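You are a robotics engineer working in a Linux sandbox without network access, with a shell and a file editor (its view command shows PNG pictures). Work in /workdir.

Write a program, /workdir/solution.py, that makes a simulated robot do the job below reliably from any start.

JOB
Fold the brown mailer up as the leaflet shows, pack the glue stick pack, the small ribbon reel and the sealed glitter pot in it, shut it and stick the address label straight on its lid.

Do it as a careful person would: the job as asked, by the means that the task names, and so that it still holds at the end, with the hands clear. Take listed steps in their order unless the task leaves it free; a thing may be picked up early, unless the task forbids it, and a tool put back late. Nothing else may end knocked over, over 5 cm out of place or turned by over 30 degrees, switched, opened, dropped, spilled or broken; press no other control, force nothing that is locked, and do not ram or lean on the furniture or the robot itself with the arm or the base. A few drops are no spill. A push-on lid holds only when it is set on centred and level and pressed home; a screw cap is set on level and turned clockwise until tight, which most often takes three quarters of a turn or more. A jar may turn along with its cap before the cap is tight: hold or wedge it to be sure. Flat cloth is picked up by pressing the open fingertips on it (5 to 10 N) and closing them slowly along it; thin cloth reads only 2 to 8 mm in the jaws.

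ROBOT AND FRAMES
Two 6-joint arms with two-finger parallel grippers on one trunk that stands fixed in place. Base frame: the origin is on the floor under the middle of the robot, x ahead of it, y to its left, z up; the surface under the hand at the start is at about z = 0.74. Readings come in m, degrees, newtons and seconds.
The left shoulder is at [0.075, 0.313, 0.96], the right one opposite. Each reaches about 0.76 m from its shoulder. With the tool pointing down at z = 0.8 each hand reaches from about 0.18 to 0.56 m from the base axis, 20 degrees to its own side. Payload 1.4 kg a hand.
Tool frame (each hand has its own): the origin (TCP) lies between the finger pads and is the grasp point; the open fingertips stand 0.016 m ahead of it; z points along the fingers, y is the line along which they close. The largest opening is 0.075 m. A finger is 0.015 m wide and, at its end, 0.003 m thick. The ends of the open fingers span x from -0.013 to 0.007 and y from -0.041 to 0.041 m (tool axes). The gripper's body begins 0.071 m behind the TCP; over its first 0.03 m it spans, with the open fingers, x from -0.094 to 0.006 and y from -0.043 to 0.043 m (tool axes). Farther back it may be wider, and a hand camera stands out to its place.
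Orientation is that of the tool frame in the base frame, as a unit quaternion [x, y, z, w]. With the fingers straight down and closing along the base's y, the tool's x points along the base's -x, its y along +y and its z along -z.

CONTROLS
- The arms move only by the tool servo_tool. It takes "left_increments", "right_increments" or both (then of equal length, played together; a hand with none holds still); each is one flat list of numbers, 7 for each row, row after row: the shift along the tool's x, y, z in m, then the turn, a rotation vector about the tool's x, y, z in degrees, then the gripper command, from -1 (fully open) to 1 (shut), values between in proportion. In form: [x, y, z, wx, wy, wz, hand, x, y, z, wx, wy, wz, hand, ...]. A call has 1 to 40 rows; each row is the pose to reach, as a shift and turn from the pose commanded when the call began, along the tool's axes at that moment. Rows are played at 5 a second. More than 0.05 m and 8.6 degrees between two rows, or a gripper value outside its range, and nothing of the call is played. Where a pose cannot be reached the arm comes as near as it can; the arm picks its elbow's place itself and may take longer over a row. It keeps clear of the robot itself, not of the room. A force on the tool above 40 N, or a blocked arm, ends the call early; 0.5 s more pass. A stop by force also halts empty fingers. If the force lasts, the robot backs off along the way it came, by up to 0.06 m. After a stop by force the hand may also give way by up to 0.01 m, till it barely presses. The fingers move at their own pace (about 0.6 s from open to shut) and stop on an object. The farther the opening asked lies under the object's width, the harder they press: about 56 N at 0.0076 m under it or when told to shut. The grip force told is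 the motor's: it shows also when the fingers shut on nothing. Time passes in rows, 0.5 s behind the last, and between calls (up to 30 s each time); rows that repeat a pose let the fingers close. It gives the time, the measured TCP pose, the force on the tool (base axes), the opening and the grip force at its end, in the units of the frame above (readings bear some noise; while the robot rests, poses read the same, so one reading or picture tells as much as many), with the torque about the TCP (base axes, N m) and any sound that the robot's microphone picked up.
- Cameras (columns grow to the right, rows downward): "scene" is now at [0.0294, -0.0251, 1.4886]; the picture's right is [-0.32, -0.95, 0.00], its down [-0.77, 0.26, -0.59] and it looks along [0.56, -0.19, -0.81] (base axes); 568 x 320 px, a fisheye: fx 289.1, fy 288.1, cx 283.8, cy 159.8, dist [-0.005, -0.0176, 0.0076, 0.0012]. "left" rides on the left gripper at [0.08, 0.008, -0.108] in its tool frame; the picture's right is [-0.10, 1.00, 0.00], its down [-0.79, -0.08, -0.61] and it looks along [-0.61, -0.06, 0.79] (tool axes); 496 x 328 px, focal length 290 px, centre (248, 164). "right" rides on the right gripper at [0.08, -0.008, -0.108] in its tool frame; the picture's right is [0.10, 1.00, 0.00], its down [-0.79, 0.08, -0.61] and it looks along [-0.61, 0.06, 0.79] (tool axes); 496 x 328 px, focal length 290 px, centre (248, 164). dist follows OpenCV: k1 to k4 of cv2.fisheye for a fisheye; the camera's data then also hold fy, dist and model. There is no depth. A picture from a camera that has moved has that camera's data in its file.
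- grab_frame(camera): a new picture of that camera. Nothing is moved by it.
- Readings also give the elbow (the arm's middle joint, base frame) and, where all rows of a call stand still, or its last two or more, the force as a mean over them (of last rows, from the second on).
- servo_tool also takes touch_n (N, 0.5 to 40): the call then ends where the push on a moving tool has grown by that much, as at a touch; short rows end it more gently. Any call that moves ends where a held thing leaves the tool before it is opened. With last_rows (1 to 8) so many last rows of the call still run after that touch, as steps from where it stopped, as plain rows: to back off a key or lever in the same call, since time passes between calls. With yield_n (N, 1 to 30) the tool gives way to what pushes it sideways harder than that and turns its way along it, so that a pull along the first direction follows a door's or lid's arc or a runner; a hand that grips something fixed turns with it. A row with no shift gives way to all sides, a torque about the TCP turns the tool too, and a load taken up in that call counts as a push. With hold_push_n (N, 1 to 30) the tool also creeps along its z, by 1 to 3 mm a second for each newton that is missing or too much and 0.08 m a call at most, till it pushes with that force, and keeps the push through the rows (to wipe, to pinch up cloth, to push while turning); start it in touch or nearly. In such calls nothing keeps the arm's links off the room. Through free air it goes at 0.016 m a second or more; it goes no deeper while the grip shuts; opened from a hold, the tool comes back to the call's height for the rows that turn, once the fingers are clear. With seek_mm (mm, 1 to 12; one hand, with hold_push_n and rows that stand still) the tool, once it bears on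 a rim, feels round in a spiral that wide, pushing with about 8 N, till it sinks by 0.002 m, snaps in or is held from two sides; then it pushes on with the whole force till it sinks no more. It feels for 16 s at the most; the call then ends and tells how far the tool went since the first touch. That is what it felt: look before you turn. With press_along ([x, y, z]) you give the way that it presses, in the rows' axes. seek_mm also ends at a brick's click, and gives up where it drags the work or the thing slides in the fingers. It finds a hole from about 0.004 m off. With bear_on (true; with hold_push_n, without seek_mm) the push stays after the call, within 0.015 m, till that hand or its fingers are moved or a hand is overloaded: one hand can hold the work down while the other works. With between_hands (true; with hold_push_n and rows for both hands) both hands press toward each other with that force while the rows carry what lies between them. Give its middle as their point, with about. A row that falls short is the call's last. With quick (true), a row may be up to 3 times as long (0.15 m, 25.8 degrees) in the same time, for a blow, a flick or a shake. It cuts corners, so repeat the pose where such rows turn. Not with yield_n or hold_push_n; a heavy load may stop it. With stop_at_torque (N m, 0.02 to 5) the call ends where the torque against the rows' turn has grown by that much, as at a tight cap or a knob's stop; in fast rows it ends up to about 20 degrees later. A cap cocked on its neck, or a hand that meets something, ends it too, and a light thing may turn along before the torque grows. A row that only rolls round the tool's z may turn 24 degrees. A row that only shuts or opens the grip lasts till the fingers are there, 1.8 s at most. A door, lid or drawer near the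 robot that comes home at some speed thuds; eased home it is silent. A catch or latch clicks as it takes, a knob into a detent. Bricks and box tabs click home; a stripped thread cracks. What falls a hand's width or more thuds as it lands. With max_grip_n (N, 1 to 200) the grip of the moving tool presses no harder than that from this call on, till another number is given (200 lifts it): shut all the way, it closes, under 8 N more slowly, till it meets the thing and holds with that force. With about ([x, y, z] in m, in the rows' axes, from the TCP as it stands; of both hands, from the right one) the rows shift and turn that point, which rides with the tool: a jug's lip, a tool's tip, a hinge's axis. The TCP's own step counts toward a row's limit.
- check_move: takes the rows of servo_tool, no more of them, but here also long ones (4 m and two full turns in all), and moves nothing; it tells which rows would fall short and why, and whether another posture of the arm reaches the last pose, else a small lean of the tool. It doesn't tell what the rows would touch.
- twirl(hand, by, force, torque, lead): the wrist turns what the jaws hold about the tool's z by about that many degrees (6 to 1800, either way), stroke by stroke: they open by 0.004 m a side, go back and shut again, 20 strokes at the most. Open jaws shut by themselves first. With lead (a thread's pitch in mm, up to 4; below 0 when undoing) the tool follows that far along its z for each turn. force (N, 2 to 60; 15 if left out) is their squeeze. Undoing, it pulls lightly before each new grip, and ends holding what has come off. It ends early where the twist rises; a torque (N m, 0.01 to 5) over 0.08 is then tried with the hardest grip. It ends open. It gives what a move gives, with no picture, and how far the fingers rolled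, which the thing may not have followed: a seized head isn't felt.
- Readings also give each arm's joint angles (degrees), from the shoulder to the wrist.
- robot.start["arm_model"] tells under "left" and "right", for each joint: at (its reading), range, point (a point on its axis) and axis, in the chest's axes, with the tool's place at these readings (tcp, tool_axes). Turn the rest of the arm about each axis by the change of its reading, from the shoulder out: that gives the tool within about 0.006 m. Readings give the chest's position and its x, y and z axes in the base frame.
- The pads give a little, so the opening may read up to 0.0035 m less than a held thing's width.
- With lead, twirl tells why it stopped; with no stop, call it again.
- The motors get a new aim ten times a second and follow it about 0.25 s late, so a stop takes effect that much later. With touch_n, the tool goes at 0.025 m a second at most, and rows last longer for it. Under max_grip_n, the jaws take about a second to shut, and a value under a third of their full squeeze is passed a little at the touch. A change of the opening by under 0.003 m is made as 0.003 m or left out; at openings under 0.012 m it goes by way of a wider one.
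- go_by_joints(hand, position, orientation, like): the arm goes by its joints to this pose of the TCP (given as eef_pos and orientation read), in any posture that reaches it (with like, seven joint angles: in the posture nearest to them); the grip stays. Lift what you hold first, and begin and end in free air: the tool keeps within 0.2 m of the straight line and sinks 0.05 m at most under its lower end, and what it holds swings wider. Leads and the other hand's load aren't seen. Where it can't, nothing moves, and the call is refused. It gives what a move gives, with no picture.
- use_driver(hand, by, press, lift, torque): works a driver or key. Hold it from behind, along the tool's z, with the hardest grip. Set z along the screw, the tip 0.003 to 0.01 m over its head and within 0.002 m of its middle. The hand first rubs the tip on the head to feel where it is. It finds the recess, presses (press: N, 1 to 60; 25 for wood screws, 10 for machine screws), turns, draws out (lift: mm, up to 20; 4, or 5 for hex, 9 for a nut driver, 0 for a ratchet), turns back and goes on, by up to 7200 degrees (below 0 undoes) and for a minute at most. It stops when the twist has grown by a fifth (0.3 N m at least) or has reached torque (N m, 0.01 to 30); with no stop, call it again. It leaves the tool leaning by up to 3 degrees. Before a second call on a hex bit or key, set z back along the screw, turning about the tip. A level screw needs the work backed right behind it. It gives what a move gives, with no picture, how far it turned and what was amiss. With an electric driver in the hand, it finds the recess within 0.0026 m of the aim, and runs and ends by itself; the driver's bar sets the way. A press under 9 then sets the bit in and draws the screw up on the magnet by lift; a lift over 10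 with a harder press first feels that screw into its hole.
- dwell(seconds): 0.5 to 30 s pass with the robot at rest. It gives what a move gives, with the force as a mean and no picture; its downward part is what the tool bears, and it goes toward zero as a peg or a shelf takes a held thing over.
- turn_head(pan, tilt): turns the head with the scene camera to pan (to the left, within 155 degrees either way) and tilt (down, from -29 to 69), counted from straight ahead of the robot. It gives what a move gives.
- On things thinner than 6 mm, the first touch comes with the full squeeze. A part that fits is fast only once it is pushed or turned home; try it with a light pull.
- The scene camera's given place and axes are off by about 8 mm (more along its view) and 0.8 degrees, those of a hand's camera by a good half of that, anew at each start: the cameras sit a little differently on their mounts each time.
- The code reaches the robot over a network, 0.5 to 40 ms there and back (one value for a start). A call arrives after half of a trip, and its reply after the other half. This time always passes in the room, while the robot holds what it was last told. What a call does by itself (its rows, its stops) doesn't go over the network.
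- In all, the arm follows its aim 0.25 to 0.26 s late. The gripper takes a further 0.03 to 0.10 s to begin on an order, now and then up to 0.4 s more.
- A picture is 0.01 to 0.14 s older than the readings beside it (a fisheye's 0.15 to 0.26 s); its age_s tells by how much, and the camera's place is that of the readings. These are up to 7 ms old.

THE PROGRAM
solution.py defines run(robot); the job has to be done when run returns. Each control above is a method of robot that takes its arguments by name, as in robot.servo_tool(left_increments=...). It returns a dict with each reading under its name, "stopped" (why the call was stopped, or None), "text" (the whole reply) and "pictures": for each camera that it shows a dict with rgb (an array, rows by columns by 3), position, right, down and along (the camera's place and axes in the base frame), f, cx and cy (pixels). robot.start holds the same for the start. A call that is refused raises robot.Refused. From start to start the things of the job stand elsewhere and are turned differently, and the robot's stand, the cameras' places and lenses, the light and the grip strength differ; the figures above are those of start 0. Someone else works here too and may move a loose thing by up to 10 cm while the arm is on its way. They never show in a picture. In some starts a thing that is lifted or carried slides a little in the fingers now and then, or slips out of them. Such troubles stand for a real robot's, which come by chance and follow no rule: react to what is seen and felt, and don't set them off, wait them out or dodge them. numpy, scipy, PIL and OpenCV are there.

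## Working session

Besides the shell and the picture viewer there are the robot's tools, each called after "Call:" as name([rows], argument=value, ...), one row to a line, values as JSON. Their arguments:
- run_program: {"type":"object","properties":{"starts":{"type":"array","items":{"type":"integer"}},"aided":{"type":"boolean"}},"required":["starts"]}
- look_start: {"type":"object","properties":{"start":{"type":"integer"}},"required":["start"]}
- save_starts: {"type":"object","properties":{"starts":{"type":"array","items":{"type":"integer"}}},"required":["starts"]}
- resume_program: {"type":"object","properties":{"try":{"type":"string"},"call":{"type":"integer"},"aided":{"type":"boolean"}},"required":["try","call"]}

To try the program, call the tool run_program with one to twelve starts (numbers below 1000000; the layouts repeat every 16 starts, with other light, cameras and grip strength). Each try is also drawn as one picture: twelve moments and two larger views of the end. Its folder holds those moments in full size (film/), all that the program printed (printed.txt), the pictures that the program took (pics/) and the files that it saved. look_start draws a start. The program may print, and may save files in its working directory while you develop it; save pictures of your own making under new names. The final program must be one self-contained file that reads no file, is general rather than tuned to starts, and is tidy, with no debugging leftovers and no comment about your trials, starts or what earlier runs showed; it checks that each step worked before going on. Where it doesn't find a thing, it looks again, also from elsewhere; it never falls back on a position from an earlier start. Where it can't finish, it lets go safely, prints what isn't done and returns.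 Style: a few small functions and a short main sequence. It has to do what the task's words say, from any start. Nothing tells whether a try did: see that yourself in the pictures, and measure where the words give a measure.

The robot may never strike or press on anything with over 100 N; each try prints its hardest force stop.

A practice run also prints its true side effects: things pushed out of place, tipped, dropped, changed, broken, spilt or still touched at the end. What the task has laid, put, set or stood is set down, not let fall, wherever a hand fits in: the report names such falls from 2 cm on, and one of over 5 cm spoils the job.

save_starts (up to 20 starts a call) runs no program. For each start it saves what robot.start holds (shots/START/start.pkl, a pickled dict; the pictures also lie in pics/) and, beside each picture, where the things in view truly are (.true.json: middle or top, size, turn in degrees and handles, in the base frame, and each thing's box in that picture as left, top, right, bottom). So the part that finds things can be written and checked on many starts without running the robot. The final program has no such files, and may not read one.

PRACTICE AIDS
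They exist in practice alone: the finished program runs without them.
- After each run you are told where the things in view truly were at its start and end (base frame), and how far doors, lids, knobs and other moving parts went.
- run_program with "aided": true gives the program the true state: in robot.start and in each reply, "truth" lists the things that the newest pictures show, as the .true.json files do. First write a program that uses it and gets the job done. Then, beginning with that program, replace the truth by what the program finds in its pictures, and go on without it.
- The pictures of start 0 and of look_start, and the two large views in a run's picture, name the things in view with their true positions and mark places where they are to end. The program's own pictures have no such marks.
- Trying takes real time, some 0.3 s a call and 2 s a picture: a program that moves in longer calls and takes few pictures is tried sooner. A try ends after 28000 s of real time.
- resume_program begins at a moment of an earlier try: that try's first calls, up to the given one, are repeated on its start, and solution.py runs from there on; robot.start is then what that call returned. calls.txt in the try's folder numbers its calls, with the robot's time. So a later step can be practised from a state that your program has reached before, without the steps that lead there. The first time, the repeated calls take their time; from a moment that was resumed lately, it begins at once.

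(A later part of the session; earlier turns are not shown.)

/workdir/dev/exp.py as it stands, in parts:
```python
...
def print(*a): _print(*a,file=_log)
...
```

```bash
cd /workdir; cat src/70_fold.py dev/side.py dev/r12.py dev/debug.py
```

```text
# ---------------------------------------------------------------- bending creases

class Hinge:
    """A point of a crease, with the directions of its panel when flat and when folded square."""

    def __init__(self, rig, crease, at=0., angles=None):
        panel, known = PANELS[crease], rig.known
        R, t, _ = fold(known.pose, [(angles or {}).get(name, known.angle(name)) for name in CREASES])
        R, t = R[NAMES.index(panel.parent)], t[NAMES.index(panel.parent)]
        self.point = R @ (panel.crease + at * np.abs(np.cross(panel.way, Z))) + t
        self.flat, self.square = R @ panel.way, R @ Z
        self.crease, self.length = crease, np.ptp(panel.outline @ np.cross(panel.way, Z))

    def along(self, angle):
        return cosd(angle) * self.flat + sind(angle) * self.square

    def push(self, angle, radius, R, effort=1., gap=0., opening=0.):
        """The way in which a fingertip holds the panel at this angle from its outer side; of open fingers, the rear one."""
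        normal = self.along(angle + 90)
        force = effort * CREASE_STIFFNESS * self.length * (0.45 * angle + 5.5) / radius * normal
        way = touching(self.point + radius * self.along(angle) - (HALF_CARD + gap) * normal, R, normal, force)
        return way._replace(tip=way.tip - (opening / 2 + 0.003 * (opening > 0)) * self.outer(R), opening=opening)

    def outer(self, R):
        return R[:, 1] * np.sign(R[:, 1] @ self.flat)


CREASE_STIFFNESS = 0.0367  # N m per degree of spring-back and metre of crease
KEPT = 0.6                 # the part of a bend that stays after it has been held


def bear(rig, hand, way, direction):
    """Push on along a direction till the soft arm has truly come to this way."""
    extra = 0.
    for _ in range(3):
        lack = (way.tip + FLEX * way.force - rig.pose(hand)[0]) @ direction
        if abs(lack) < 0.0015:
            break
        extra = np.clip(extra + 1.2 * lack, -0.025, 0.025)
        rig.move({hand: [way._replace(tip=way.tip + extra * direction)]})


def edge_way(hinge, R, opening, radius, angle, height=0., force=0 * Z, step=0.012):
    """The way that puts the outer finger's pad at a panel's edge."""
    return Way(hinge.point + radius * hinge.along(angle) + (height - HALF_CARD) * Z - opening / 2 * hinge.outer(R), R, opening, force, step)


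def lift_edge(rig, hand, hinge, R, opening, radius, newtons, top):
    """Press a pad against the edge of a panel that lies flat, and lead it up along its arc by friction."""
    way = lambda *args, **options: edge_way(hinge, R, opening, *args, **options)
    rig.move({hand: [way(radius + 0.012, 0, -0.005, step=0.004)]})
    floor = (rig.pose(hand)[0] - way(radius, 0).tip)[2]
    ways = [way(radius + 0.012, 0, floor), way(radius - 0.004, 0, floor - 0.001, step=0.004), way(radius, 0, floor, -newtons * hinge.flat - Z)]
    ways += [way(radius, a, floor, 2 * min(1, a / 20) * hinge.along(a + 90) - newtons * hinge.along(a)) for a in range(10, top + 1, 10)]
    rig.move({hand: ways})
    return floor


def ease_edge(rig, hand, hinge, R, opening, radius, newtons, top, floor):
    """Let a lifted edge spring back, and take the pad off it."""
    angles = np.linspace(top, KEPT * top, 4)
    ways = [edge_way(hinge, R, opening, radius, a, floor, part * (2 * hinge.along(a + 90) - newtons * hinge.along(a)))
            for a, part in zip(angles, (1, 0.7, 0.4, 0))]
    off = edge_way(hinge, R, opening, radius + 0.015, angles[-1])
    rig.arrive({hand: [*ways[1:], off, raised(off, 0.03)]})


def start_back_wall(rig, front_hand, near):
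    """Hold the back wall down and lift the blank's front edge, which leaves the lid standing off the table."""
    mailer, lid_hand, camera = rig.mailer(), OTHER[front_hand], 90 - 90 * near
    hinge = Hinge(rig, 'back', 0.03 * near)
    hinge.flat = -hinge.flat
    hold, R = touching(mailer.at(0.03 * near, 0.085, 0.003), mailer.tool(0, 30, camera)), mailer.tool(0, -6, camera)
    come_down(rig, {lid_hand: hold, front_hand: edge_way(hinge, R, 0.03, 0.168, 0)})
    press(rig, lid_hand, hold, 18)
    floor = lift_edge(rig, front_hand, hinge, R, 0.03, 0.156, 8, 60)
    rig.wait(6)
    ease_edge(rig, front_hand, hinge, R, 0.03, 0.156, 8, 60, floor)
    let_go(rig, {lid_hand: hold})
    rig.known.expect('back', 30, 8)


def bend(rig, hand, hinge, way, start, top, seconds=10):
    """Lead a panel along these ways to the top angle, hold it there, and let it spring back."""
    rig.move({hand: [way(angle, effort=min(1, (angle - start + 5) / 25)) for angle in np.linspace(start, top, 12)]})
    bear(rig, hand, way(top), hinge.along(top + 90))
    rig.wait(seconds)
    ways = [way(top - (1 - KEPT) * top * part, effort=1 - part) for part in np.linspace(0.2, 1, 5)]
    ways.append(way(KEPT * top, effort=0, gap=0.015))
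    rig.arrive({hand: [*ways, backed(ways[-1], 0.07)]})
    rig.known.expect(hinge.crease, KEPT * top, 6)


def bend_back_wall(rig, front_hand, near, top):
    """Hold the base and push the back wall over from behind."""
    mailer, lid_hand, camera = rig.mailer(), OTHER[front_hand], 90 - 90 * near
    hinge, now = Hinge(rig, 'back'), rig.known.angle('back')

    def way(angle, **options):
        radius = np.interp(angle, (45, 70, 90, 110, 140), (0.18, 0.115, 0.09, 0.075, 0.068))
        return hinge.push(angle, radius, mailer.tool(0, np.interp(angle, (38, 58, 112), (40, 62, 10)), camera), **options)

    first = way(now, effort=0, gap=0.023)
    rig.arrive({lid_hand: [backed(first, 0.12), backed(first, 0.04), first]})
    bend(rig, lid_hand, hinge, way, now, top)
    rig.known.expect('lid', 2, 4)


def start_front_wall(rig, front_hand, near):
    """Put a finger under the front wall while the base stands off the table, press the base down and lift the wall a little."""
    mailer, lid_hand, camera = rig.mailer(), OTHER[front_hand], 90 - 90 * near
    hinge, R = Hinge(rig, 'front', 0.03 * near), mailer.tool(0, -55, camera)
    hold = touching(mailer.at(0.03 * near, 0.01, 0.003), mailer.tool(0, 25, camera))
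    way = lambda angle, **options: hinge.push(angle, 0.04, R, **options)
    first = way(14, effort=0)
    rig.arrive({front_hand: [backed(first, 0.12), backed(first, 0.06), first], lid_hand: [raised(hold, 0.09), raised(hold, 0.05), raised(hold, 0.03)]})
    press(rig, lid_hand, hold, 18)
    bend(rig, front_hand, hinge, way, 14, 38, 1)
    let_go(rig, {lid_hand: hold})


def bend_front_wall(rig, top):
    """Hold the base and push the front wall over with the pad of an open hand."""
    mailer, hinge, now = rig.mailer(), Hinge(rig, 'front', 0.07), rig.known.angle('front')
    hold = touching(mailer.at(0.07, 0.014, 0.003), mailer.tool(32, 0, 180))

    def way(angle, **options):
        push = hinge.push(angle, 0.042, mailer.tool(-30, -28, 180), opening=0.03, **options)
        return push._replace(tip=push.tip + 0.011 * (hinge.along(angle) - hinge.along(max(angle, 62))))

    first = way(now, effort=0)
    first = first._replace(tip=first.tip + 0.008 * hinge.flat)
    come_down(rig, {'right': hold, 'left': first})
    press(rig, 'right', hold, 20)
    rig.move({'left': [first._replace(step=0.004)]})
    bend(rig, 'left', hinge, way, now, top)
    let_go(rig, {'right': hold})


def hold_base(rig, hand, newtons=18):
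    """Press the middle of the base down, from the hand's own side."""
    mailer = rig.mailer(hand)
    hold = touching(mailer.at(0.02, 0, 0.003), mailer.tool(35, -15, -10))
    come_down(rig, {hand: hold})
    press(rig, hand, hold, newtons)
    return hold


def bend_ear(rig, hand, wall, top):
    """Push an ear round its crease, low down so that its wall isn't bent."""
    mailer, ear = rig.mailer(hand), f'{hand} {wall} ear'
    hinge, now = Hinge(rig, ear, 0.068 if wall == 'back' else -0.068), rig.known.angle(ear)
    tools = ((35, 0, 260), (30, -33, 207)) if wall == 'back' else ((20, -10, 230), (33, 15, 203))
    way = lambda angle, **options: hinge.push(angle, 0.032, mailer.tool(*between(angle, (0, 155), tools)), **options)
    first = way(now, effort=0, gap=0.018)
    rig.arrive({hand: [backed(first, 0.1), backed(first, 0.04), first]})
    bend(rig, hand, hinge, way, now, top, 4)
def lift_edge(rig, hand, hinge, R, opening, radius, newtons, top):
    """Press a pad against the edge of a panel that lies flat, and lead it up along its arc by friction."""
    way = lambda *args, **options: edge_way(hinge, R, opening, *args, **options)
    rig.move({hand: [way(radius + 0.012, 0, -0.005, step=0.004)]})
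    floor = (rig.pose(hand)[0] - way(radius, 0).tip)[2]
    lifted = lambda angle, lift: way(radius, angle, floor, lift * hinge.along(angle + 90) - newtons * hinge.along(angle))
    ways = [way(radius + 0.012, 0, floor), way(radius - 0.004, 0, floor - 0.001, step=0.004), lifted(0, -1)]
    rig.move({hand: ways + [lifted(angle, 0.27 * newtons * min(1, angle / 20)) for angle in range(10, top + 1, 10)]})
    for lift in 0.32, 0.36, 0.4, 0.45:
        out = rig.pose(hand)[0] - way(0, 0, floor).tip
        if out[2] > radius * sind(top - 10):
            break
        rig.move({hand: [lifted(top, lift * newtons)]})
    return floor


def side_way(mailer, finger, outer, rolled, radius, lean, opening, newtons=0., inward=0., off=1.5, v=-24, forward=5):
    """The way that puts the outer (1) or the inner (-1) fingertip on the face of an inner wall; lengths in mm."""
    along = lambda angle: cosd(angle) * mailer.u + sind(angle) * Z
    normal, across = along(outer + rolled + 90), along(-lean)
    point = 53 * along(outer) + 6.5 * along(outer + rolled / 2) + radius * along(outer + rolled) - off * normal - finger * opening / 2 * across
    return Way(mailer.at(0.0885, v / 1000, HALF_CARD) + point / 1000, mailer.tool(lean, -forward, 270), opening / 1000,
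               newtons * normal - inward * mailer.u, 0.01)


def raise_side(rig, hand):
    mailer = rig.mailer(hand)
    hinge, R = Hinge(rig, f'{hand} top', -0.026), mailer.tool(7, -5, 270)
    beside = lambda *args, **options: edge_way(hinge, R, 0.06, 0.068, *args, **options)
    come_down(rig, {hand: beside(0)})
    floor = lift_edge(rig, hand, hinge, R, 0.06, 0.0555, 11, 50)
    rig.move({hand: [beside(40), beside(15), beside(0, floor + 0.001, step=0.005)]})
    way = lambda *args, **options: side_way(mailer, 1, *args, **options)
    for w in way(0, 15, 44.5, 7, 60, 1.5, off=12), way(0, 30, 39, 17, 50, 2, off=11), way(5, 40, 34, 26, 35, 2, off=6.5), way(14, 44, 31, 32, 22, 1.5):
        rig.move({hand: [w]})
    rig.move({hand: [way(14, 44, 31, 32, opening, 1.5) for opening in (18, 14, 10, 5, 0, 0, 0)]})
    if rig.width(hand) < 0.001:
        raise Trouble('the side wall was missed')
    rig.move({hand: [way(45, 32, 31, 13, 0, 1.5), way(70, 22, 31, -2, 0, 1.5)]})
    rig.move({hand: [way(68, 22, 31, 0, opening, 1) for opening in (10, 20, 30)] + [way(68, 22, 15, 12, 40, 1, v=-18)]})
    for w in [way(90, a, 16, 25, 40, min(5, a / 8), v=-15, forward=12) for a in (25, 45, 60, 72)]:
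        rig.move({hand: [w]})
    last = way(52, 40, 30, 25, 40, v=-15, forward=12)
    rig.arrive({hand: [way(85, 60, 16, 25, 40, 3, v=-15, forward=12), way(70, 50, 20, 25, 40, 1, v=-15, forward=12), last, raised(last, 0.04)]})


def roll_side(rig, hand):
    mailer = rig.mailer(hand)
    way = lambda outer, rolled, lean, opening, *forces, off=3: side_way(mailer, -1, outer, rolled, 34, lean, opening, *forces, off=off, v=-6, forward=22)
    first = way(45, 30, 30, 20)
    rig.arrive({hand: [raised(first, 0.045), first]})
    for w in [way(66, 55, 25, 35, 1), way(72, 80, 28, 60, 2), way(87, 88, 30, 46, 2.5, 1), way(88, 120, 18, 41, 3.5, 3), way(88, 150, 6, 29, 4, 5), way(89, 170, 0, 17, 4, 6)]:
        rig.move({hand: [w]})
    mark(rig, 'rolled')
    w = way(89, 180, 0, 10, 0, 2, off=1.5)._replace(force=-2 * mailer.u - 2 * Z)
    for o in 0.009, 0:
        rig.move({hand: [w._replace(opening=o)] * 3})
    rig.move({hand: [w._replace(opening=0.025, force=0 * Z)] * 3})
    rig.arrive({hand: [backed(w._replace(opening=0.03), 0.07)]})


def bend_ear(rig, hand, wall, top=143):
    """Push an ear round its crease, low down so that its wall isn't bent back."""
    mailer, ear = rig.mailer(hand), f'{hand} {wall} ear'
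    hinge = Hinge(rig, ear, 0.06 if wall == 'back' else -0.06, {wall: 87})
    tools = ((35, 0, 260), (30, -33, 207)) if wall == 'back' else ((25, -7, 250), (32, 12, 205))

    def way(angle, effort=1., gap=0.):
        push = hinge.push(angle, 0.036, mailer.tool(*between(angle, (0, 140), tools)), 0.65 * effort, gap)
        return push._replace(force=push.force - effort * (angle > 90) * Z)

    first = way(-5, effort=0, gap=0.018)
    rig.arrive({hand: [backed(first, 0.1), backed(first, 0.04), first]})
    bend(rig, hand, hinge, way, -5, top)
def test(robot):
    rig = begin(robot, '037', 'front')
    hand = 'right'
    hold = hold_base(rig, OTHER[hand], 22)
    bend_ear(rig, hand, 'back'); bend_ear(rig, hand, 'front')
    mark(rig, 'ears')
    raise_side(rig, hand)
    mark(rig, 'creased')
    roll_side(rig, hand)
    mark(rig, 'side')
    rig.view(hand)


# ================================================================ DEBUG (not part of the final program)
import pickle, time, traceback, os, glob, builtins
np.set_printoptions(precision=1, suppress=True, linewidth=200)
_log = open('log.txt', 'w', buffering=1)
def log(*a, **k): builtins.print(*a, file=_log, **k)
def fmt(v): return '(' + ' '.join(f'{x:.0f}' for x in v) + ')'
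def short(n): return n.replace('brown mailer ', '').replace(' wall', '').replace('lid wing', 'wing').replace('tuck ', '')
def tiny(n): return n.replace('right ', 'R').replace('left ', 'L').replace(' ear', 'E')
class Proxy:
    def __init__(s, robot): s.r = robot; s.start = robot.start; s.Refused = robot.Refused; s.calls = 0; s.T = {}; s.seen = []; s.note(robot.start); s.t0 = time.time(); s.time = 0
    def note(s, r):
        if r.get('truth'): s.seen = [short(t['name']) for t in r['truth']]
        for t in r.get('truth') or []: s.T[short(t['name'])] = t
        s.time = r.get('time_s', 0)
    def __getattr__(s, name):
        def call(**kw):
            s.calls += 1; r = getattr(s.r, name)(**kw); s.note(r)
            extra = [l for l in r.get('text', '').split('\n') if l and not l.startswith(('left_', 'right_', 'time_s', 'chest', 'head', 'left joints', 'right joints', 'stops so far'))]
            if extra and name != 'grab_frame': log('   >>', ' | '.join(extra)[:300])
            return r
        return call
    def angles(s):
        m = s.T.get('brown mailer')
        if not m: return ''
        return f"{fmt(1000 * np.array(m['centre']))} {m['yaw']:.0f} t{m['tilt']} " + ' '.join(f"{tiny(n)}={s.T[n]['now']:.0f}" for n in sorted(s.seen) if 'now' in s.T[n] and abs(s.T[n]['now']) > 1.5)
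_move, _view, _take, _wait = Rig.move, Rig.view, Estimate.take_in, Rig.wait
_shots = []
def _dbg_move(rig, paths, *a, **k):
    who = [f.name for f in traceback.extract_stack()[:-1] if not f.name.startswith(('_', '<'))][-1]
    try: _move(rig, paths, *a, **k)
    except Trouble as t:
        log('   !!', t, {h: [round(rig.command(h, w)[1]) for w in ws] for h, ws in paths.items()}); raise
    finally:
        m = rig.mailer(); o = f'{rig.robot.calls} {who}:'
        for h, ws in paths.items():
            tip = rig.pose(h)[0]
            o += f" {h[0]}{fmt(m.axes.T @ (tip - m.origin) * 1000)} e{fmt(m.axes.T @ (tip - ws[-1].tip) * 1000)} F{fmt(m.axes.T @ rig.reply[h + '_contact_force'])} w{rig.width(h) * 1000:.0f}"
        if who != 'park': log(o, '|', rig.robot.angles())
def _dbg_wait(rig, s):
    _wait(rig, s)
    if s > 0.6: log(rig.robot.calls, 'wait', s, '|', rig.robot.angles())
def _dbg_view(rig, camera):
    v = _view(rig, camera); global _rig; _rig = rig
    pickle.dump(dict(name=camera, picture=v.picture, poses=v.poses, openings=v.openings, state=rig.known.state.copy(), covariance=rig.known.covariance.copy(), truth=dict(rig.robot.T), seen=rig.robot.seen), open(f'view{rig.robot.calls:04d}.pkl', 'wb'))
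    return v
def _dbg_take(known, view):
    before = known.state.copy(); ok = _take(known, view); f = support(known.state, view); o = ''
    if view.name in SIDE:
        rel = lambda st: Place(st[POSE]).axes.T @ (as_it_is(view.name, st[ARM[view.name]], *view.poses[view.name])[0] - Place(st[POSE]).origin) * 1000
        o = f'dtip{fmt(rel(known.state) - rel(before))}'
    log(f'{_rig.robot.calls}   look {view.name} {"ok" if ok else "FAIL"} n{len(f)} {f.mean() if len(f) else 0:.2f} {o} {fmt(known.pose * [1000, 1000, 1])}', ' '.join(f'{tiny(c)}={known.angle(c):.0f}~{known.spread(c):.0f}' for c in CREASES if abs(known.angle(c)) > 2.5), '|', _rig.robot.angles())
    return ok
Rig.move, Rig.view, Estimate.take_in, Rig.wait = _dbg_move, _dbg_view, _dbg_take, _dbg_wait
def mark(rig, name):
    pickle.dump(dict(calls=rig.robot.calls, T=rig.robot.T, state=rig.known.state, covariance=rig.known.covariance, rig={k: v for k, v in vars(rig).items() if k not in ('robot', 'reply', 'known', 'room')}, room=vars(rig.room) if getattr(rig, 'room', None) else None), open(f'mark_{name}.pkl', 'wb'))
    log(f'== {name}: call {rig.robot.calls}, t={rig.robot.time:.0f} s, real {time.time() - rig.robot.t0:.0f} s')
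def begin(robot, run=None, name=None):
    rig = Rig(Proxy(robot))
    if run:
        d = pickle.load(open(glob.glob(f'/workdir/runs/{run}*/mark_{name}.pkl')[0], 'rb'))
        if d.get('room'): rig.room = Room.__new__(Room); vars(rig.room).update(d['room'])
        vars(rig).update(d['rig']); rig.known.state, rig.known.covariance, rig.robot.calls = d['state'], d['covariance'], d['calls']; rig.robot.T = {**d['T'], **rig.robot.T}
    return rig
def run(robot):
    try: test(robot)
    except Exception: log(traceback.format_exc()[-900:])
```

```bash
cd /workdir; cat dev/kit.py dev/lib.py dev/r5.py dev/ov.py; cat runs/049*/log.txt | sed 's/LfrontE=-10//' | cut -c1-240
```

```text
exec(open('/workdir/dev/lib.py').read())
DIST=[cv2.distanceTransform(np.uint8(np.pad(PANEL_MAP,200,constant_values=-1)!=k),cv2.DIST_L2,5)/1000 for k in range(len(NAMES))]
def panel_distance(k,P):
    c=np.int32(np.clip(np.round(P[:,:2]*1000+500),0,999))
    return np.hypot(DIST[k][c[:,1],c[:,0]],np.abs(P[:,2]-0.0015))-0.0015
def tiny(n): return n.replace('right ', 'R').replace('left ', 'L').replace(' ear', 'E')
import functools,itertools
@functools.lru_cache(None)
def finger_points(opening):
    """surface points of both fingers, tip frame (mm)"""
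    P=[]
    for d in np.arange(0,72,3.):
        t=np.interp(d,(0,20,40,65,72),(3,8,16,27,30)); x0=max(-10-d,-80)
        for x in np.linspace(x0,5,max(3,int((5-x0)/4))):
            tt=t*np.interp(x,(x0,x0+1+0.4*d),(0.5,1))
            for y in np.linspace(0,tt,max(2,int(tt/4))): P+=[(x,s*(y+500*opening),-d) for s in (-1,1)]
    return np.array(P)/1000
def solids(hand,way):
    B=arm_balls(hand,way.tip,way.R,way.opening)[18:]
    F=way.tip+finger_points(way.opening)@way.R.T
    return np.vstack([np.c_[F,np.zeros(len(F))],B]),len(F)
def angles_of(d): return [d.get(n,d.get(n.split(' ',1)[-1] if ' ' in n else n,0)) for n in CREASES]
def gaps(rig,ways,ang,skip=(),near_tip=0.0):
    g={}; R,t,_=fold(rig.known.pose,angles_of(ang)); S={}
    for h,w in ways.items():
        S[h],nf=solids(h,w); s=S[h]; k=h[0]+':'
        g[k+'joint']=rig.command(h,w)[1]
        g[k+'stand']=1000*np.min(np.hypot(np.maximum(s[:,0]-0.15,0),np.maximum(s[:,2]-0.85,0))-s[:,3])-15
        far=np.linalg.norm(s[:,:3]-w.tip,axis=1)>0.03+w.opening/2
        g[k+'table']=1000*np.min(s[far,2]-s[far,3]-TABLE)
        for n,Q,tt in zip(NAMES,R,t):
            if (h[0],n) in skip: continue
            d=panel_distance(NAMES.index(n),(s[:,:3]-tt)@Q)-s[:,3]
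            if n=='base' or abs(Q[2,2])>0.999 and abs(tt[2]-TABLE)<0.004: continue
            g[k+tiny(n)]=1000*d.min()
    if len(S)==2:
        a,b=[np.vstack([x[:-29:9],x[-29:]]) for x in S.values()]; D=np.linalg.norm(a[:,None,:3]-b[None,:,:3],axis=2)-a[:,None,3]-b[None,:,3]; g['hands']=1000*D.min()
        C={h:forward(h,rig.command(h,w)[0]) for h,w in ways.items()}
        g['j5']=1000*np.linalg.norm(C['left'][3][4]-C['right'][3][4])-155
        Bc={h:arm_balls(h,*C[h][:2],0.) for h in ways}
        g['wrists']=1000*min(np.min(np.linalg.norm(Bc[a][-12:,None,:3]-Bc[b][None,18:,:3],axis=2)-Bc[b][None,18:,3]) for a,b in (('left','right'),('right','left')))-75
    return g
def worst(gs,k=5):
    m={}
    for g in gs:
        for n,v in g.items(): m[n]=min(m.get(n,1e9),v)
    return ' '.join(f'{n}={v:.0f}' for v,n in sorted((v,n) for n,v in m.items())[:k])
def score(gs): return min(min(g.values()) for g in gs)
def draw(rig,ways,ang,views=((-90,0),(0,0),(-90,89)),sc=900,size=(330,330)):
    out=[]; R,t,_=fold(rig.known.pose,angles_of(ang)); c=rig.mailer().at(0,0,0.09)
    for az,el in views:
        f=-np.array([cosd(el)*sind(az),cosd(el)*cosd(az),sind(el)]); r=unit(np.cross(f,Z)); d=np.cross(f,r); im=np.full((*size[::-1],3),255,np.uint8)
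        px=lambda P:(np.c_[(P-c)@r,(P-c)@d]*sc+np.array(size)/2).astype(np.int32)
        for n,Q,tt in zip(NAMES,R,t): cv2.polylines(im,[px(PANELS[n].outline@Q.T+tt)],True,(20,90,160),1,cv2.LINE_AA)
        for (h,w),col in zip(ways.items(),((200,0,0),(0,150,0))):
            S=solids(h,w)[0]
            for q,s in zip(px(S[:,:3]),S[:,3]): cv2.circle(im,tuple(int(v) for v in q),int(s*sc),col,1,cv2.LINE_AA)
        out.append(im)
    return out
def posed(x=0.39,y=-0.03,yaw=-90,**ang):
    rig=fake_rig(); rig.known.state[POSE]=x,y,yaw; rig.known.state[ANGLES]=angles_of({k.replace('_',' '):v for k,v in ang.items()}); return rig
def envelope(rig,hand,way):
    """clearance from things beside the blank: low on the left, feeder on the right"""
    s=solids(hand,way)[0]; m=rig.mailer(); q=(s[:,:3]-m.origin)@m.axes
    return 1000*min(np.min(np.hypot(np.maximum(0.25-q[:,0],0),np.maximum(q[:,2]-0.078,0))-s[:,3]),np.min(np.hypot(np.maximum(q[:,0]+0.22,0),np.maximum(q[:,2]-0.04,0))-s[:,3]))
def intrusion(rig,hand,way,ang,name,side=-1,beyond=0.012):
    """signed clearance (mm) of the finger, but for its tip, from the given side of a panel"""
    R,t,_=fold(rig.known.pose,angles_of(ang)); k=NAMES.index(name); s=solids(hand,way)[0]
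    s=s[(np.linalg.norm(s[:,:3]-way.tip,axis=1)>beyond+way.opening/2)&(s[:,3]==0)]; P=(s[:,:3]-t[k])@R[k]
    over=(panel_at(P)==k)&(side*(P[:,2]-0.0015)>-0.02)
    return 1000*np.min(side*(P[over,2]-0.0015)-0.0015,initial=0.05)
def optimise(f,x0,sig,n=300,seed=0):
    rng=np.random.default_rng(seed); x=np.array(x0,float); best=f(x)
    for i in range(n):
        y=x+np.array(sig)*rng.normal(size=len(x))*(rng.random(len(x))<0.5)*(1-0.8*i/n); v=f(y)
        if v>best: x,best=y,v
    return x,best
def soft(gs):
    m={}
    for g in gs:
        for n,v in g.items(): m[n]=min(m.get(n,1e9),v)
    v=np.array(list(m.values())); return -4*np.log(np.exp(-np.clip(v,-100,60)/4).sum())
import glob,pickle,time,sys
for f in sorted(glob.glob('/workdir/src/[1-8]*.py')): exec(open(f).read())
np.set_printoptions(precision=2,suppress=True,linewidth=220)
def read_pose(r,h):
    R=Rotation.from_quat(r[h+'_orientation']).as_matrix(); return np.array(r[h+'_eef_pos'])+TIP*R[:,2],R
def view_of(s):
    r=s['read']; return make_view(s['cam'],s['pic'],{h:read_pose(r,h) for h in SIDE},{h:r[h+'_grip_width'] for h in SIDE})
def overlay(state,view,sc=1,gamma=0.7):
    im=np.clip(255*(view.picture['rgb'][...,::-1]/255.)**gamma,0,255).astype(np.uint8)
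    im=cv2.resize(im,None,fx=sc,fy=sc,interpolation=cv2.INTER_CUBIC)
    px=visible_edges(state,view).pixels; f=support(state,view)
    for p,k in zip(px,f): cv2.circle(im,tuple(int(round((v+.5)*sc-.5)) for v in p),1,(0,255,0) if k>0.4 else (0,0,255),-1)
    return im
def sheet(ims,cols,name='a'):
    H=max(i.shape[0] for i in ims); W=max(i.shape[1] for i in ims)
    ims=[np.pad(i,((0,H-i.shape[0]),(0,W-i.shape[1]),(0,0))) for i in ims]
    while len(ims)%cols: ims.append(0*ims[0])
    cv2.imwrite(f'/workdir/v/{name}.png',np.vstack([np.hstack(ims[i:i+cols]) for i in range(0,len(ims),cols)]))
def load_view(f):
    d=pickle.load(open(f,'rb')); return make_view(d['name'],d['picture'],d['poses'],d['openings']),d
def fake_rig(state=None):
    r=Rig.__new__(Rig); r.known=Estimate()
    if state is not None: r.known.state=state.copy()
    return r
def test(robot):
    rig = begin(robot, '031', 'x')
    start_front_wall(rig, 'left', 1)
    mailer = rig.mailer()
    hold = touching(mailer.at(0, -0.035, 0.003), mailer.tool(0, -52, 0))
    park(rig, 'right')
    come_down(rig, {'left': hold}, 0.12)
    press(rig, 'left', hold, 13)
    locate(rig)
    bend_back_wall(rig, 'left', 1, 140)
    let_go(rig, {'left': hold}, 0.05)
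    park(rig, *SIDE); locate(rig)
    mark(rig, 'back')
    carry(rig, np.array([0.39, -0.02, -90]))
    locate(rig)
    mark(rig, 'carried')
    bend_front_wall(rig, 142)
    park(rig, *SIDE); locate(rig)
    mark(rig, 'front')
exec(open('/workdir/dev/lib.py').read())
# usage: ov.py run scale call [call...]   raw crop + overlay of fitted model
run=sorted(glob.glob(f'/workdir/runs/{sys.argv[1]}*'))[-1]; sc=float(sys.argv[2]); ims=[]
for c in sys.argv[3:]:
    v,d=load_view(f'{run}/view{int(c):04d}.pkl'); k=Estimate(); k.state,k.covariance=d['state'],d['covariance']; print(k.take_in(v),[(n,round(k.angle(n)),round(k.spread(n))) for n in CREASES if abs(k.angle(n))>3])
    raw=cv2.resize(np.clip(255*(v.picture['rgb'][...,::-1]/255.)**0.7,0,255).astype(np.uint8),None,fx=sc,fy=sc,interpolation=cv2.INTER_CUBIC); o=overlay(k.state,v,sc)
    if v.name=='scene':
        px=visible_edges(k.state,v)[1]; (x0,y0),(x1,y1)=np.int32(np.maximum(px.min(0)-8,0)*sc),np.int32((px.max(0)+8)*sc); raw,o=raw[y0:y1,x0:x1],o[y0:y1,x0:x1]
    ims+=[raw,o]
sheet(ims,2)
83 arrive: l(-13 3 19) e(3 0 1) F(0 0 0) w0 | (401 -16 741) -89 t0 back=81 front=86 
84 press: l(-24 -4 -4) e(-7 -7 -10) F(-2 -2 24) w0 | (401 -16 741) -89 t0 back=81 front=86 
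85 arrive: r(113 74 10) e(-4 -6 -1) F(-0 -2 1) w0 | (401 -16 741) -89 t0 back=81 front=86 
86 bend: r(59 33 10) e(-0 5 1) F(1 1 -1) w0 | (401 -16 741) -89 t0 back=75 front=86  RbackE=148 RfrontE=-10
87 bear: r(61 31 10) e(-1 6 0) F(1 0 0) w0 | (401 -16 741) -89 t0 back=75 front=86  RbackE=144 RfrontE=-10
88 wait 10 | (402 -17 741) -89 t0 back=75 front=86  RbackE=144 RfrontE=-10
89 arrive: r(145 1 66) e(1 2 -0) F(0 2 -0) w0 | (402 -17 741) -89 t0 back=75 front=86  RbackE=84 RfrontE=-10
90 arrive: r(119 -88 7) e(1 -3 -0) F(0 -1 0) w0 | (402 -17 741) -89 t0 back=75 front=86  RfrontE=-10
91 bend: r(58 -31 7) e(-2 -6 -1) F(-0 -1 1) w0 | (402 -17 741) -89 t0 back=75 front=83  RbackE=84 RfrontE=147
92 bear: r(61 -23 8) e(-2 -3 -1) F(-1 3 -2) w0 | (402 -17 741) -89 t0 back=75 front=83  RbackE=84 RfrontE=138
93 bear: r(60 -28 6) e(-1 -5 -3) F(-0 2 0) w0 | (402 -17 741) -89 t0 back=75 front=83  RbackE=84 RfrontE=142
94 bear: r(61 -27 7) e(-1 -6 -2) F(1 -1 0) w0 | (402 -17 741) -89 t0 back=75 front=83  RbackE=84 RfrontE=141
95 wait 10 | (402 -17 741) -89 t0 back=75 front=83  RbackE=84 RfrontE=141
96 arrive: r(146 -9 72) e(2 2 2) F(-1 -1 -2) w0 | (402 -17 741) -89 t0 back=75 front=83  RbackE=84 RfrontE=82
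== ears: call 96, t=250 s, real 101 s
97 arrive: r(175 -25 16) e(-4 1 -0) F(1 -1 1) w60 | (402 -17 741) -89 t0 back=75 front=83  RbackE=84 RfrontE=82
98 lift_edge: r(179 -27 3) e(-0 -1 4) F(-2 -1 6) w60 | (402 -17 741) -89 t0 back=75 front=83  RbackE=84 RfrontE=82
99 lift_edge: r(154 -28 37) e(6 -2 -9) F(9 1 5) w61 | (402 -17 741) -89 t0 back=75 front=83  RbackE=84 RfrontE=82 Rinner=26 Rtop=15
100 lift_edge: r(152 -28 38) e(5 -2 -7) F(10 -1 5) w61 | (402 -17 741) -89 t0 back=75 front=83  RbackE=84 RfrontE=82 Rinner=30 Rtop=13
101 lift_edge: r(150 -28 40) e(3 -2 -5) F(10 -1 6) w61 | (402 -17 741) -89 t0 back=75 front=83  RbackE=84 RfrontE=82 Rinner=34 Rtop=12
102 raise_side: r(183 -26 3) e(3 -0 -1) F(-0 0 0) w60 | (402 -17 741) -89 t0 back=75 front=83  RbackE=84 RfrontE=82 Rinner=13
103 raise_side: r(166 -24 7) e(2 -0 1) F(3 -1 -0) w60 | (402 -17 741) -89 t0 back=75 front=83  RbackE=84 RfrontE=82 Rinner=13
104 raise_side: r(169 -24 21) e(5 0 0) F(2 -0 -0) w51 | (402 -17 741) -89 t0 back=75 front=83  RbackE=84 RfrontE=82 Rinner=18 Rtop=3
105 raise_side: r(167 -24 37) e(7 -0 1) F(2 2 -0) w35 | (402 -17 741) -89 t0 back=75 front=83  RbackE=84 RfrontE=82 Rinner=27 Router=4 Rtop=9
106 raise_side: r(160 -25 48) e(6 -1 -1) F(1 -0 0) w22 | (402 -17 741) -89 t0 back=75 front=83  RbackE=84 RfrontE=82 Rinner=38 Router=6 Rtop=14
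107 raise_side: r(166 -25 46) e(3 -1 2) F(1 -1 0) w2 | (402 -17 741) -89 t0 back=75 front=83  RbackE=84 RfrontE=82 Rinner=35 Router=11 Rtop=12
108 raise_side: r(114 -25 91) e(6 -1 2) F(5 -3 2) w2 | (402 -17 741) -89 t0 back=75 front=82  RbackE=84 RfrontE=83 Rinner=25 Router=61 Rtop=8
109 raise_side: r(96 -20 77) e(5 -2 1) F(1 2 1) w40 | (402 -17 741) -89 t0 back=75 front=82 RbackE=84 RfrontE=82 Rinner=27 Router=60 Rtop=8
110 raise_side: r(61 -19 83) e(-2 -4 -1) F(3 1 -1) w40 | (402 -17 741) -89 t0 back=75 front=81  RbackE=90 RfrontE=91 Rinner=23 Router=91 Rtop=8
111 raise_side: r(56 -19 81) e(-2 -4 -1) F(3 0 4) w40 | (402 -17 741) -89 t0 back=75 front=81  RbackE=97 RfrontE=103 Rinner=31 Router=92 Rtop=13
112 raise_side: r(52 -19 77) e(-2 -4 -1) F(2 0 6) w40 | (402 -17 741) -89 t0 back=75 front=81  RbackE=99 RfrontE=106 Rinner=36 Router=93 Rtop=22
113 raise_side: r(51 -18 74) e(-1 -3 -0) F(-0 1 6) w40 | (402 -17 741) -89 t0 back=75 front=81  RbackE=98 RfrontE=104 Rinner=36 Router=92 Rtop=32
114 arrive: r(106 -13 127) e(1 2 -1) F(-0 -2 -1) w40 | (402 -17 741) -89 t0 back=75 front=81  RfrontE=82 Rinner=18 Rtop=13
== creased: call 114, t=278 s, real 174 s
115 arrive: r(151 -7 75) e(1 -1 3) F(1 -2 3) w20 | (402 -17 741) -89 t0 back=75 front=81  RbackE=84 RfrontE=82 Rinner=39 Router=24 Rtop=30
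116 roll_side: r(104 -7 80) e(-7 -1 0) F(-1 2 2) w35 | (402 -17 741) -89 t0 back=75 front=81 RbackE=84 RfrontE=82 Rinner=51 Router=52 Rtop=31
117 roll_side: r(92 -7 60) e(-8 -1 -2) F(-1 0 2) w60 | (402 -17 741) -89 t0 back=75 front=81 RbackE=84 RfrontE=82 Rinner=63 Router=63 Rtop=32
118 roll_side: r(70 -8 51) e(-3 -2 -3) F(1 -2 3) w47 | (402 -17 741) -89 t0 back=75 front=80 RbackE=90 RfrontE=90 Rinner=61 Router=90 Rtop=28
119 roll_side: r(70 -7 36) e(-3 -1 -2) F(1 -1 2) w41 | (402 -17 741) -89 t0 back=75 front=80  RbackE=96 RfrontE=99 Rinner=82 Router=92 Rtop=38
120 roll_side: r(75 -6 26) e(-3 -0 -1) F(3 -2 1) w27 | (402 -17 741) -89 t0 back=75 front=80  RbackE=91 RfrontE=90 Rinner=116 Router=90 Rtop=33
121 roll_side: r(79 -6 25) e(-3 0 3) F(3 0 1) w19 | (402 -17 741) -89 t0 back=75 front=80  RbackE=90 RfrontE=90 Rinner=123 Router=90 Rtop=38
== rolled: call 121, t=288 s, real 198 s
122 roll_side: r(83 -6 24) e(-3 0 4) F(1 -1 6) w12 | (403 -17 741) -89 t0 back=76 front=80  RbackE=90 RfrontE=90 Rinner=124 Router=90 Rtop=49
123 roll_side: r(84 -6 24) e(-1 0 3) F(2 -1 6) w8 | (403 -17 741) -89 t0 back=76 front=80  RbackE=90 RfrontE=90 Rinner=124 Router=91 Rtop=55
124 roll_side: r(80 -3 24) e(-6 3 4) F(-1 -1 1) w26 | (403 -17 741) -89 t0 back=76 front=80  RbackE=89 RfrontE=89 Rinner=118 Router=90 Rtop=36
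125 arrive: r(84 -34 81) e(-2 -2 -5) F(-0 2 -0) w30 | (403 -17 741) -89 t0 back=76 front=80  RbackE=84 RfrontE=82 Rinner=71 Router=51 Rtop=25
== side: call 125, t=293 s, real 212 s
```

```bash
cd /workdir; ls start0/pics v | head -60; ls runs/049*; python3 - <<'E'
import json,glob
f=glob.glob('shots/9/*.true.json')+glob.glob('shots/9/pics/*.true.json')+glob.glob('pics/*scene*.true.json')[:1]
print(f[:3])
d=json.load(open(f[0]))
print(json.dumps(d)[:5000])
E
```

```text
start0/pics:
000_left.json
000_left.png
000_right.json
000_right.png
000_scene.json
000_scene.png

v:
a.png
m0.png
m1.png
calls.txt
film
film.png
log.txt
mark_creased.pkl
mark_ears.pkl
mark_rolled.pkl
mark_side.pkl
pics
printed.txt
solution.py
view0126.pkl
['shots/9/pics/000_scene.true.json', 'shots/9/pics/000_right.true.json', 'shots/9/pics/000_left.true.json']
{"time_s": 0.0, "things": [{"name": "brown mailer", "centre": [0.428, 0.02, 0.741], "size": [0.176, 0.103, 0.003], "yaw": -122.0, "tilt": 0, "foot_top_z": [0.74, 0.743], "box": [329, 152, 390, 216]}, {"name": "glue stick pack", "centre": [0.567, 0.437, 0.757], "size": [0.104, 0.028, 0.018], "yaw": -169.0, "tilt": 21, "foot_top_z": [0.74, 0.774], "box": [254, 81, 275, 104]}, {"name": "brown mailer inside", "top": [0.431, 0.018, 0.743], "size": [0.132, 0.076], "yaw": -122.0}, {"name": "small ribbon reel", "centre": [0.495, 0.286, 0.764], "size": [0.054, 0.054, 0.024], "yaw": 36.0, "tilt": 0, "foot_top_z": [0.752, 0.776], "box": [284, 114, 301, 132]}, {"name": "sealed glitter pot", "centre": [0.448, 0.405, 0.765], "size": [0.04, 0.04, 0.026], "yaw": 146.0, "tilt": 0, "foot_top_z": [0.752, 0.778], "box": [245, 111, 259, 125]}, {"name": "address label", "centre": [0.488, -0.289, 0.815], "size": [0.05, 0.075, 0.0], "yaw": -122.0, "tilt": 0, "foot_top_z":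 [0.815, 0.816], "box": [452, 188, 478, 216]}, {"name": "label feeder", "centre": [0.527, -0.314, 0.777], "size": [0.12, 0.118, 0.075], "yaw": -122.0, "tilt": 0, "foot_top_z": [0.74, 0.815], "box": [440, 170, 496, 230]}, {"name": "brown mailer right inner wall", "centre": [0.336, -0.128, 0.741], "handles": [[0.326, -0.143, 0.741]], "moves": "turns", "axis": [-0.85, 0.53, 0.0], "pivot": [0.349, -0.106, 0.741], "now": -0.0, "shut_open": [90.0, 0.0], "box": [373, 215, 411, 248]}, {"name": "brown mailer right wall top", "centre": [0.351, -0.103, 0.741], "moves": "turns", "axis": [-0.85, 0.53, 0.0], "pivot": [0.353, -0.1, 0.741], "now": -0.0, "shut_open": [90.0, 0.0], "box": [373, 215, 401, 233]}, {"name": "order parts board", "centre": [0.49, 0.346, 0.746], "size": [0.159, 0.249, 0.012], "yaw": -90.0, "tilt": 0, "foot_top_z": [0.74, 0.752], "box": [233, 86, 315, 160]}, {"name": "brown mailer right back ear", "centre": [0.436, -0.112, 0.741], "handles": [[0.424, -0.124, 0.741]], "moves": "turns", "axis": [-0.85, 0.53, 0.0], "pivot": [0.45, -0.094, 0.741], "now": 0.0, "shut_open": [90.0, 0.0], "box": [390, 189, 409, 210]}, {"name": "brown mailer right outer wall", "centre": [0.367, -0.078, 0.741], "moves": "turns", "axis": [-0.85, 0.53, 0.0], "pivot": [0.381, -0.055, 0.741], "now": -0.0, "shut_open": [90.0, 0.0], "box": [361, 198, 402, 232]}, {"name": "brown mailer right lid wing", "centre": [0.509, -0.144, 0.741], "handles": [[0.509, -0.164, 0.741]], "moves": "turns", "axis": [-0.85, 0.53, 0.0], "pivot": [0.517, -0.126, 0.741], "now": 0.0, "shut_open": [90.0, 0.0], "box": [402, 174, 428, 193]}, {"name": "brown mailer right front ear", "centre": [0.306, -0.031, 0.741], "handles": [[0.3, -0.047, 0.741]], "moves": "turns", "axis": [-0.85, 0.53, 0.0], "pivot": [0.316, -0.011, 0.741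], "now": -0.0, "shut_open": [90.0, 0.0], "box": [347, 215, 369, 235]}]}
```

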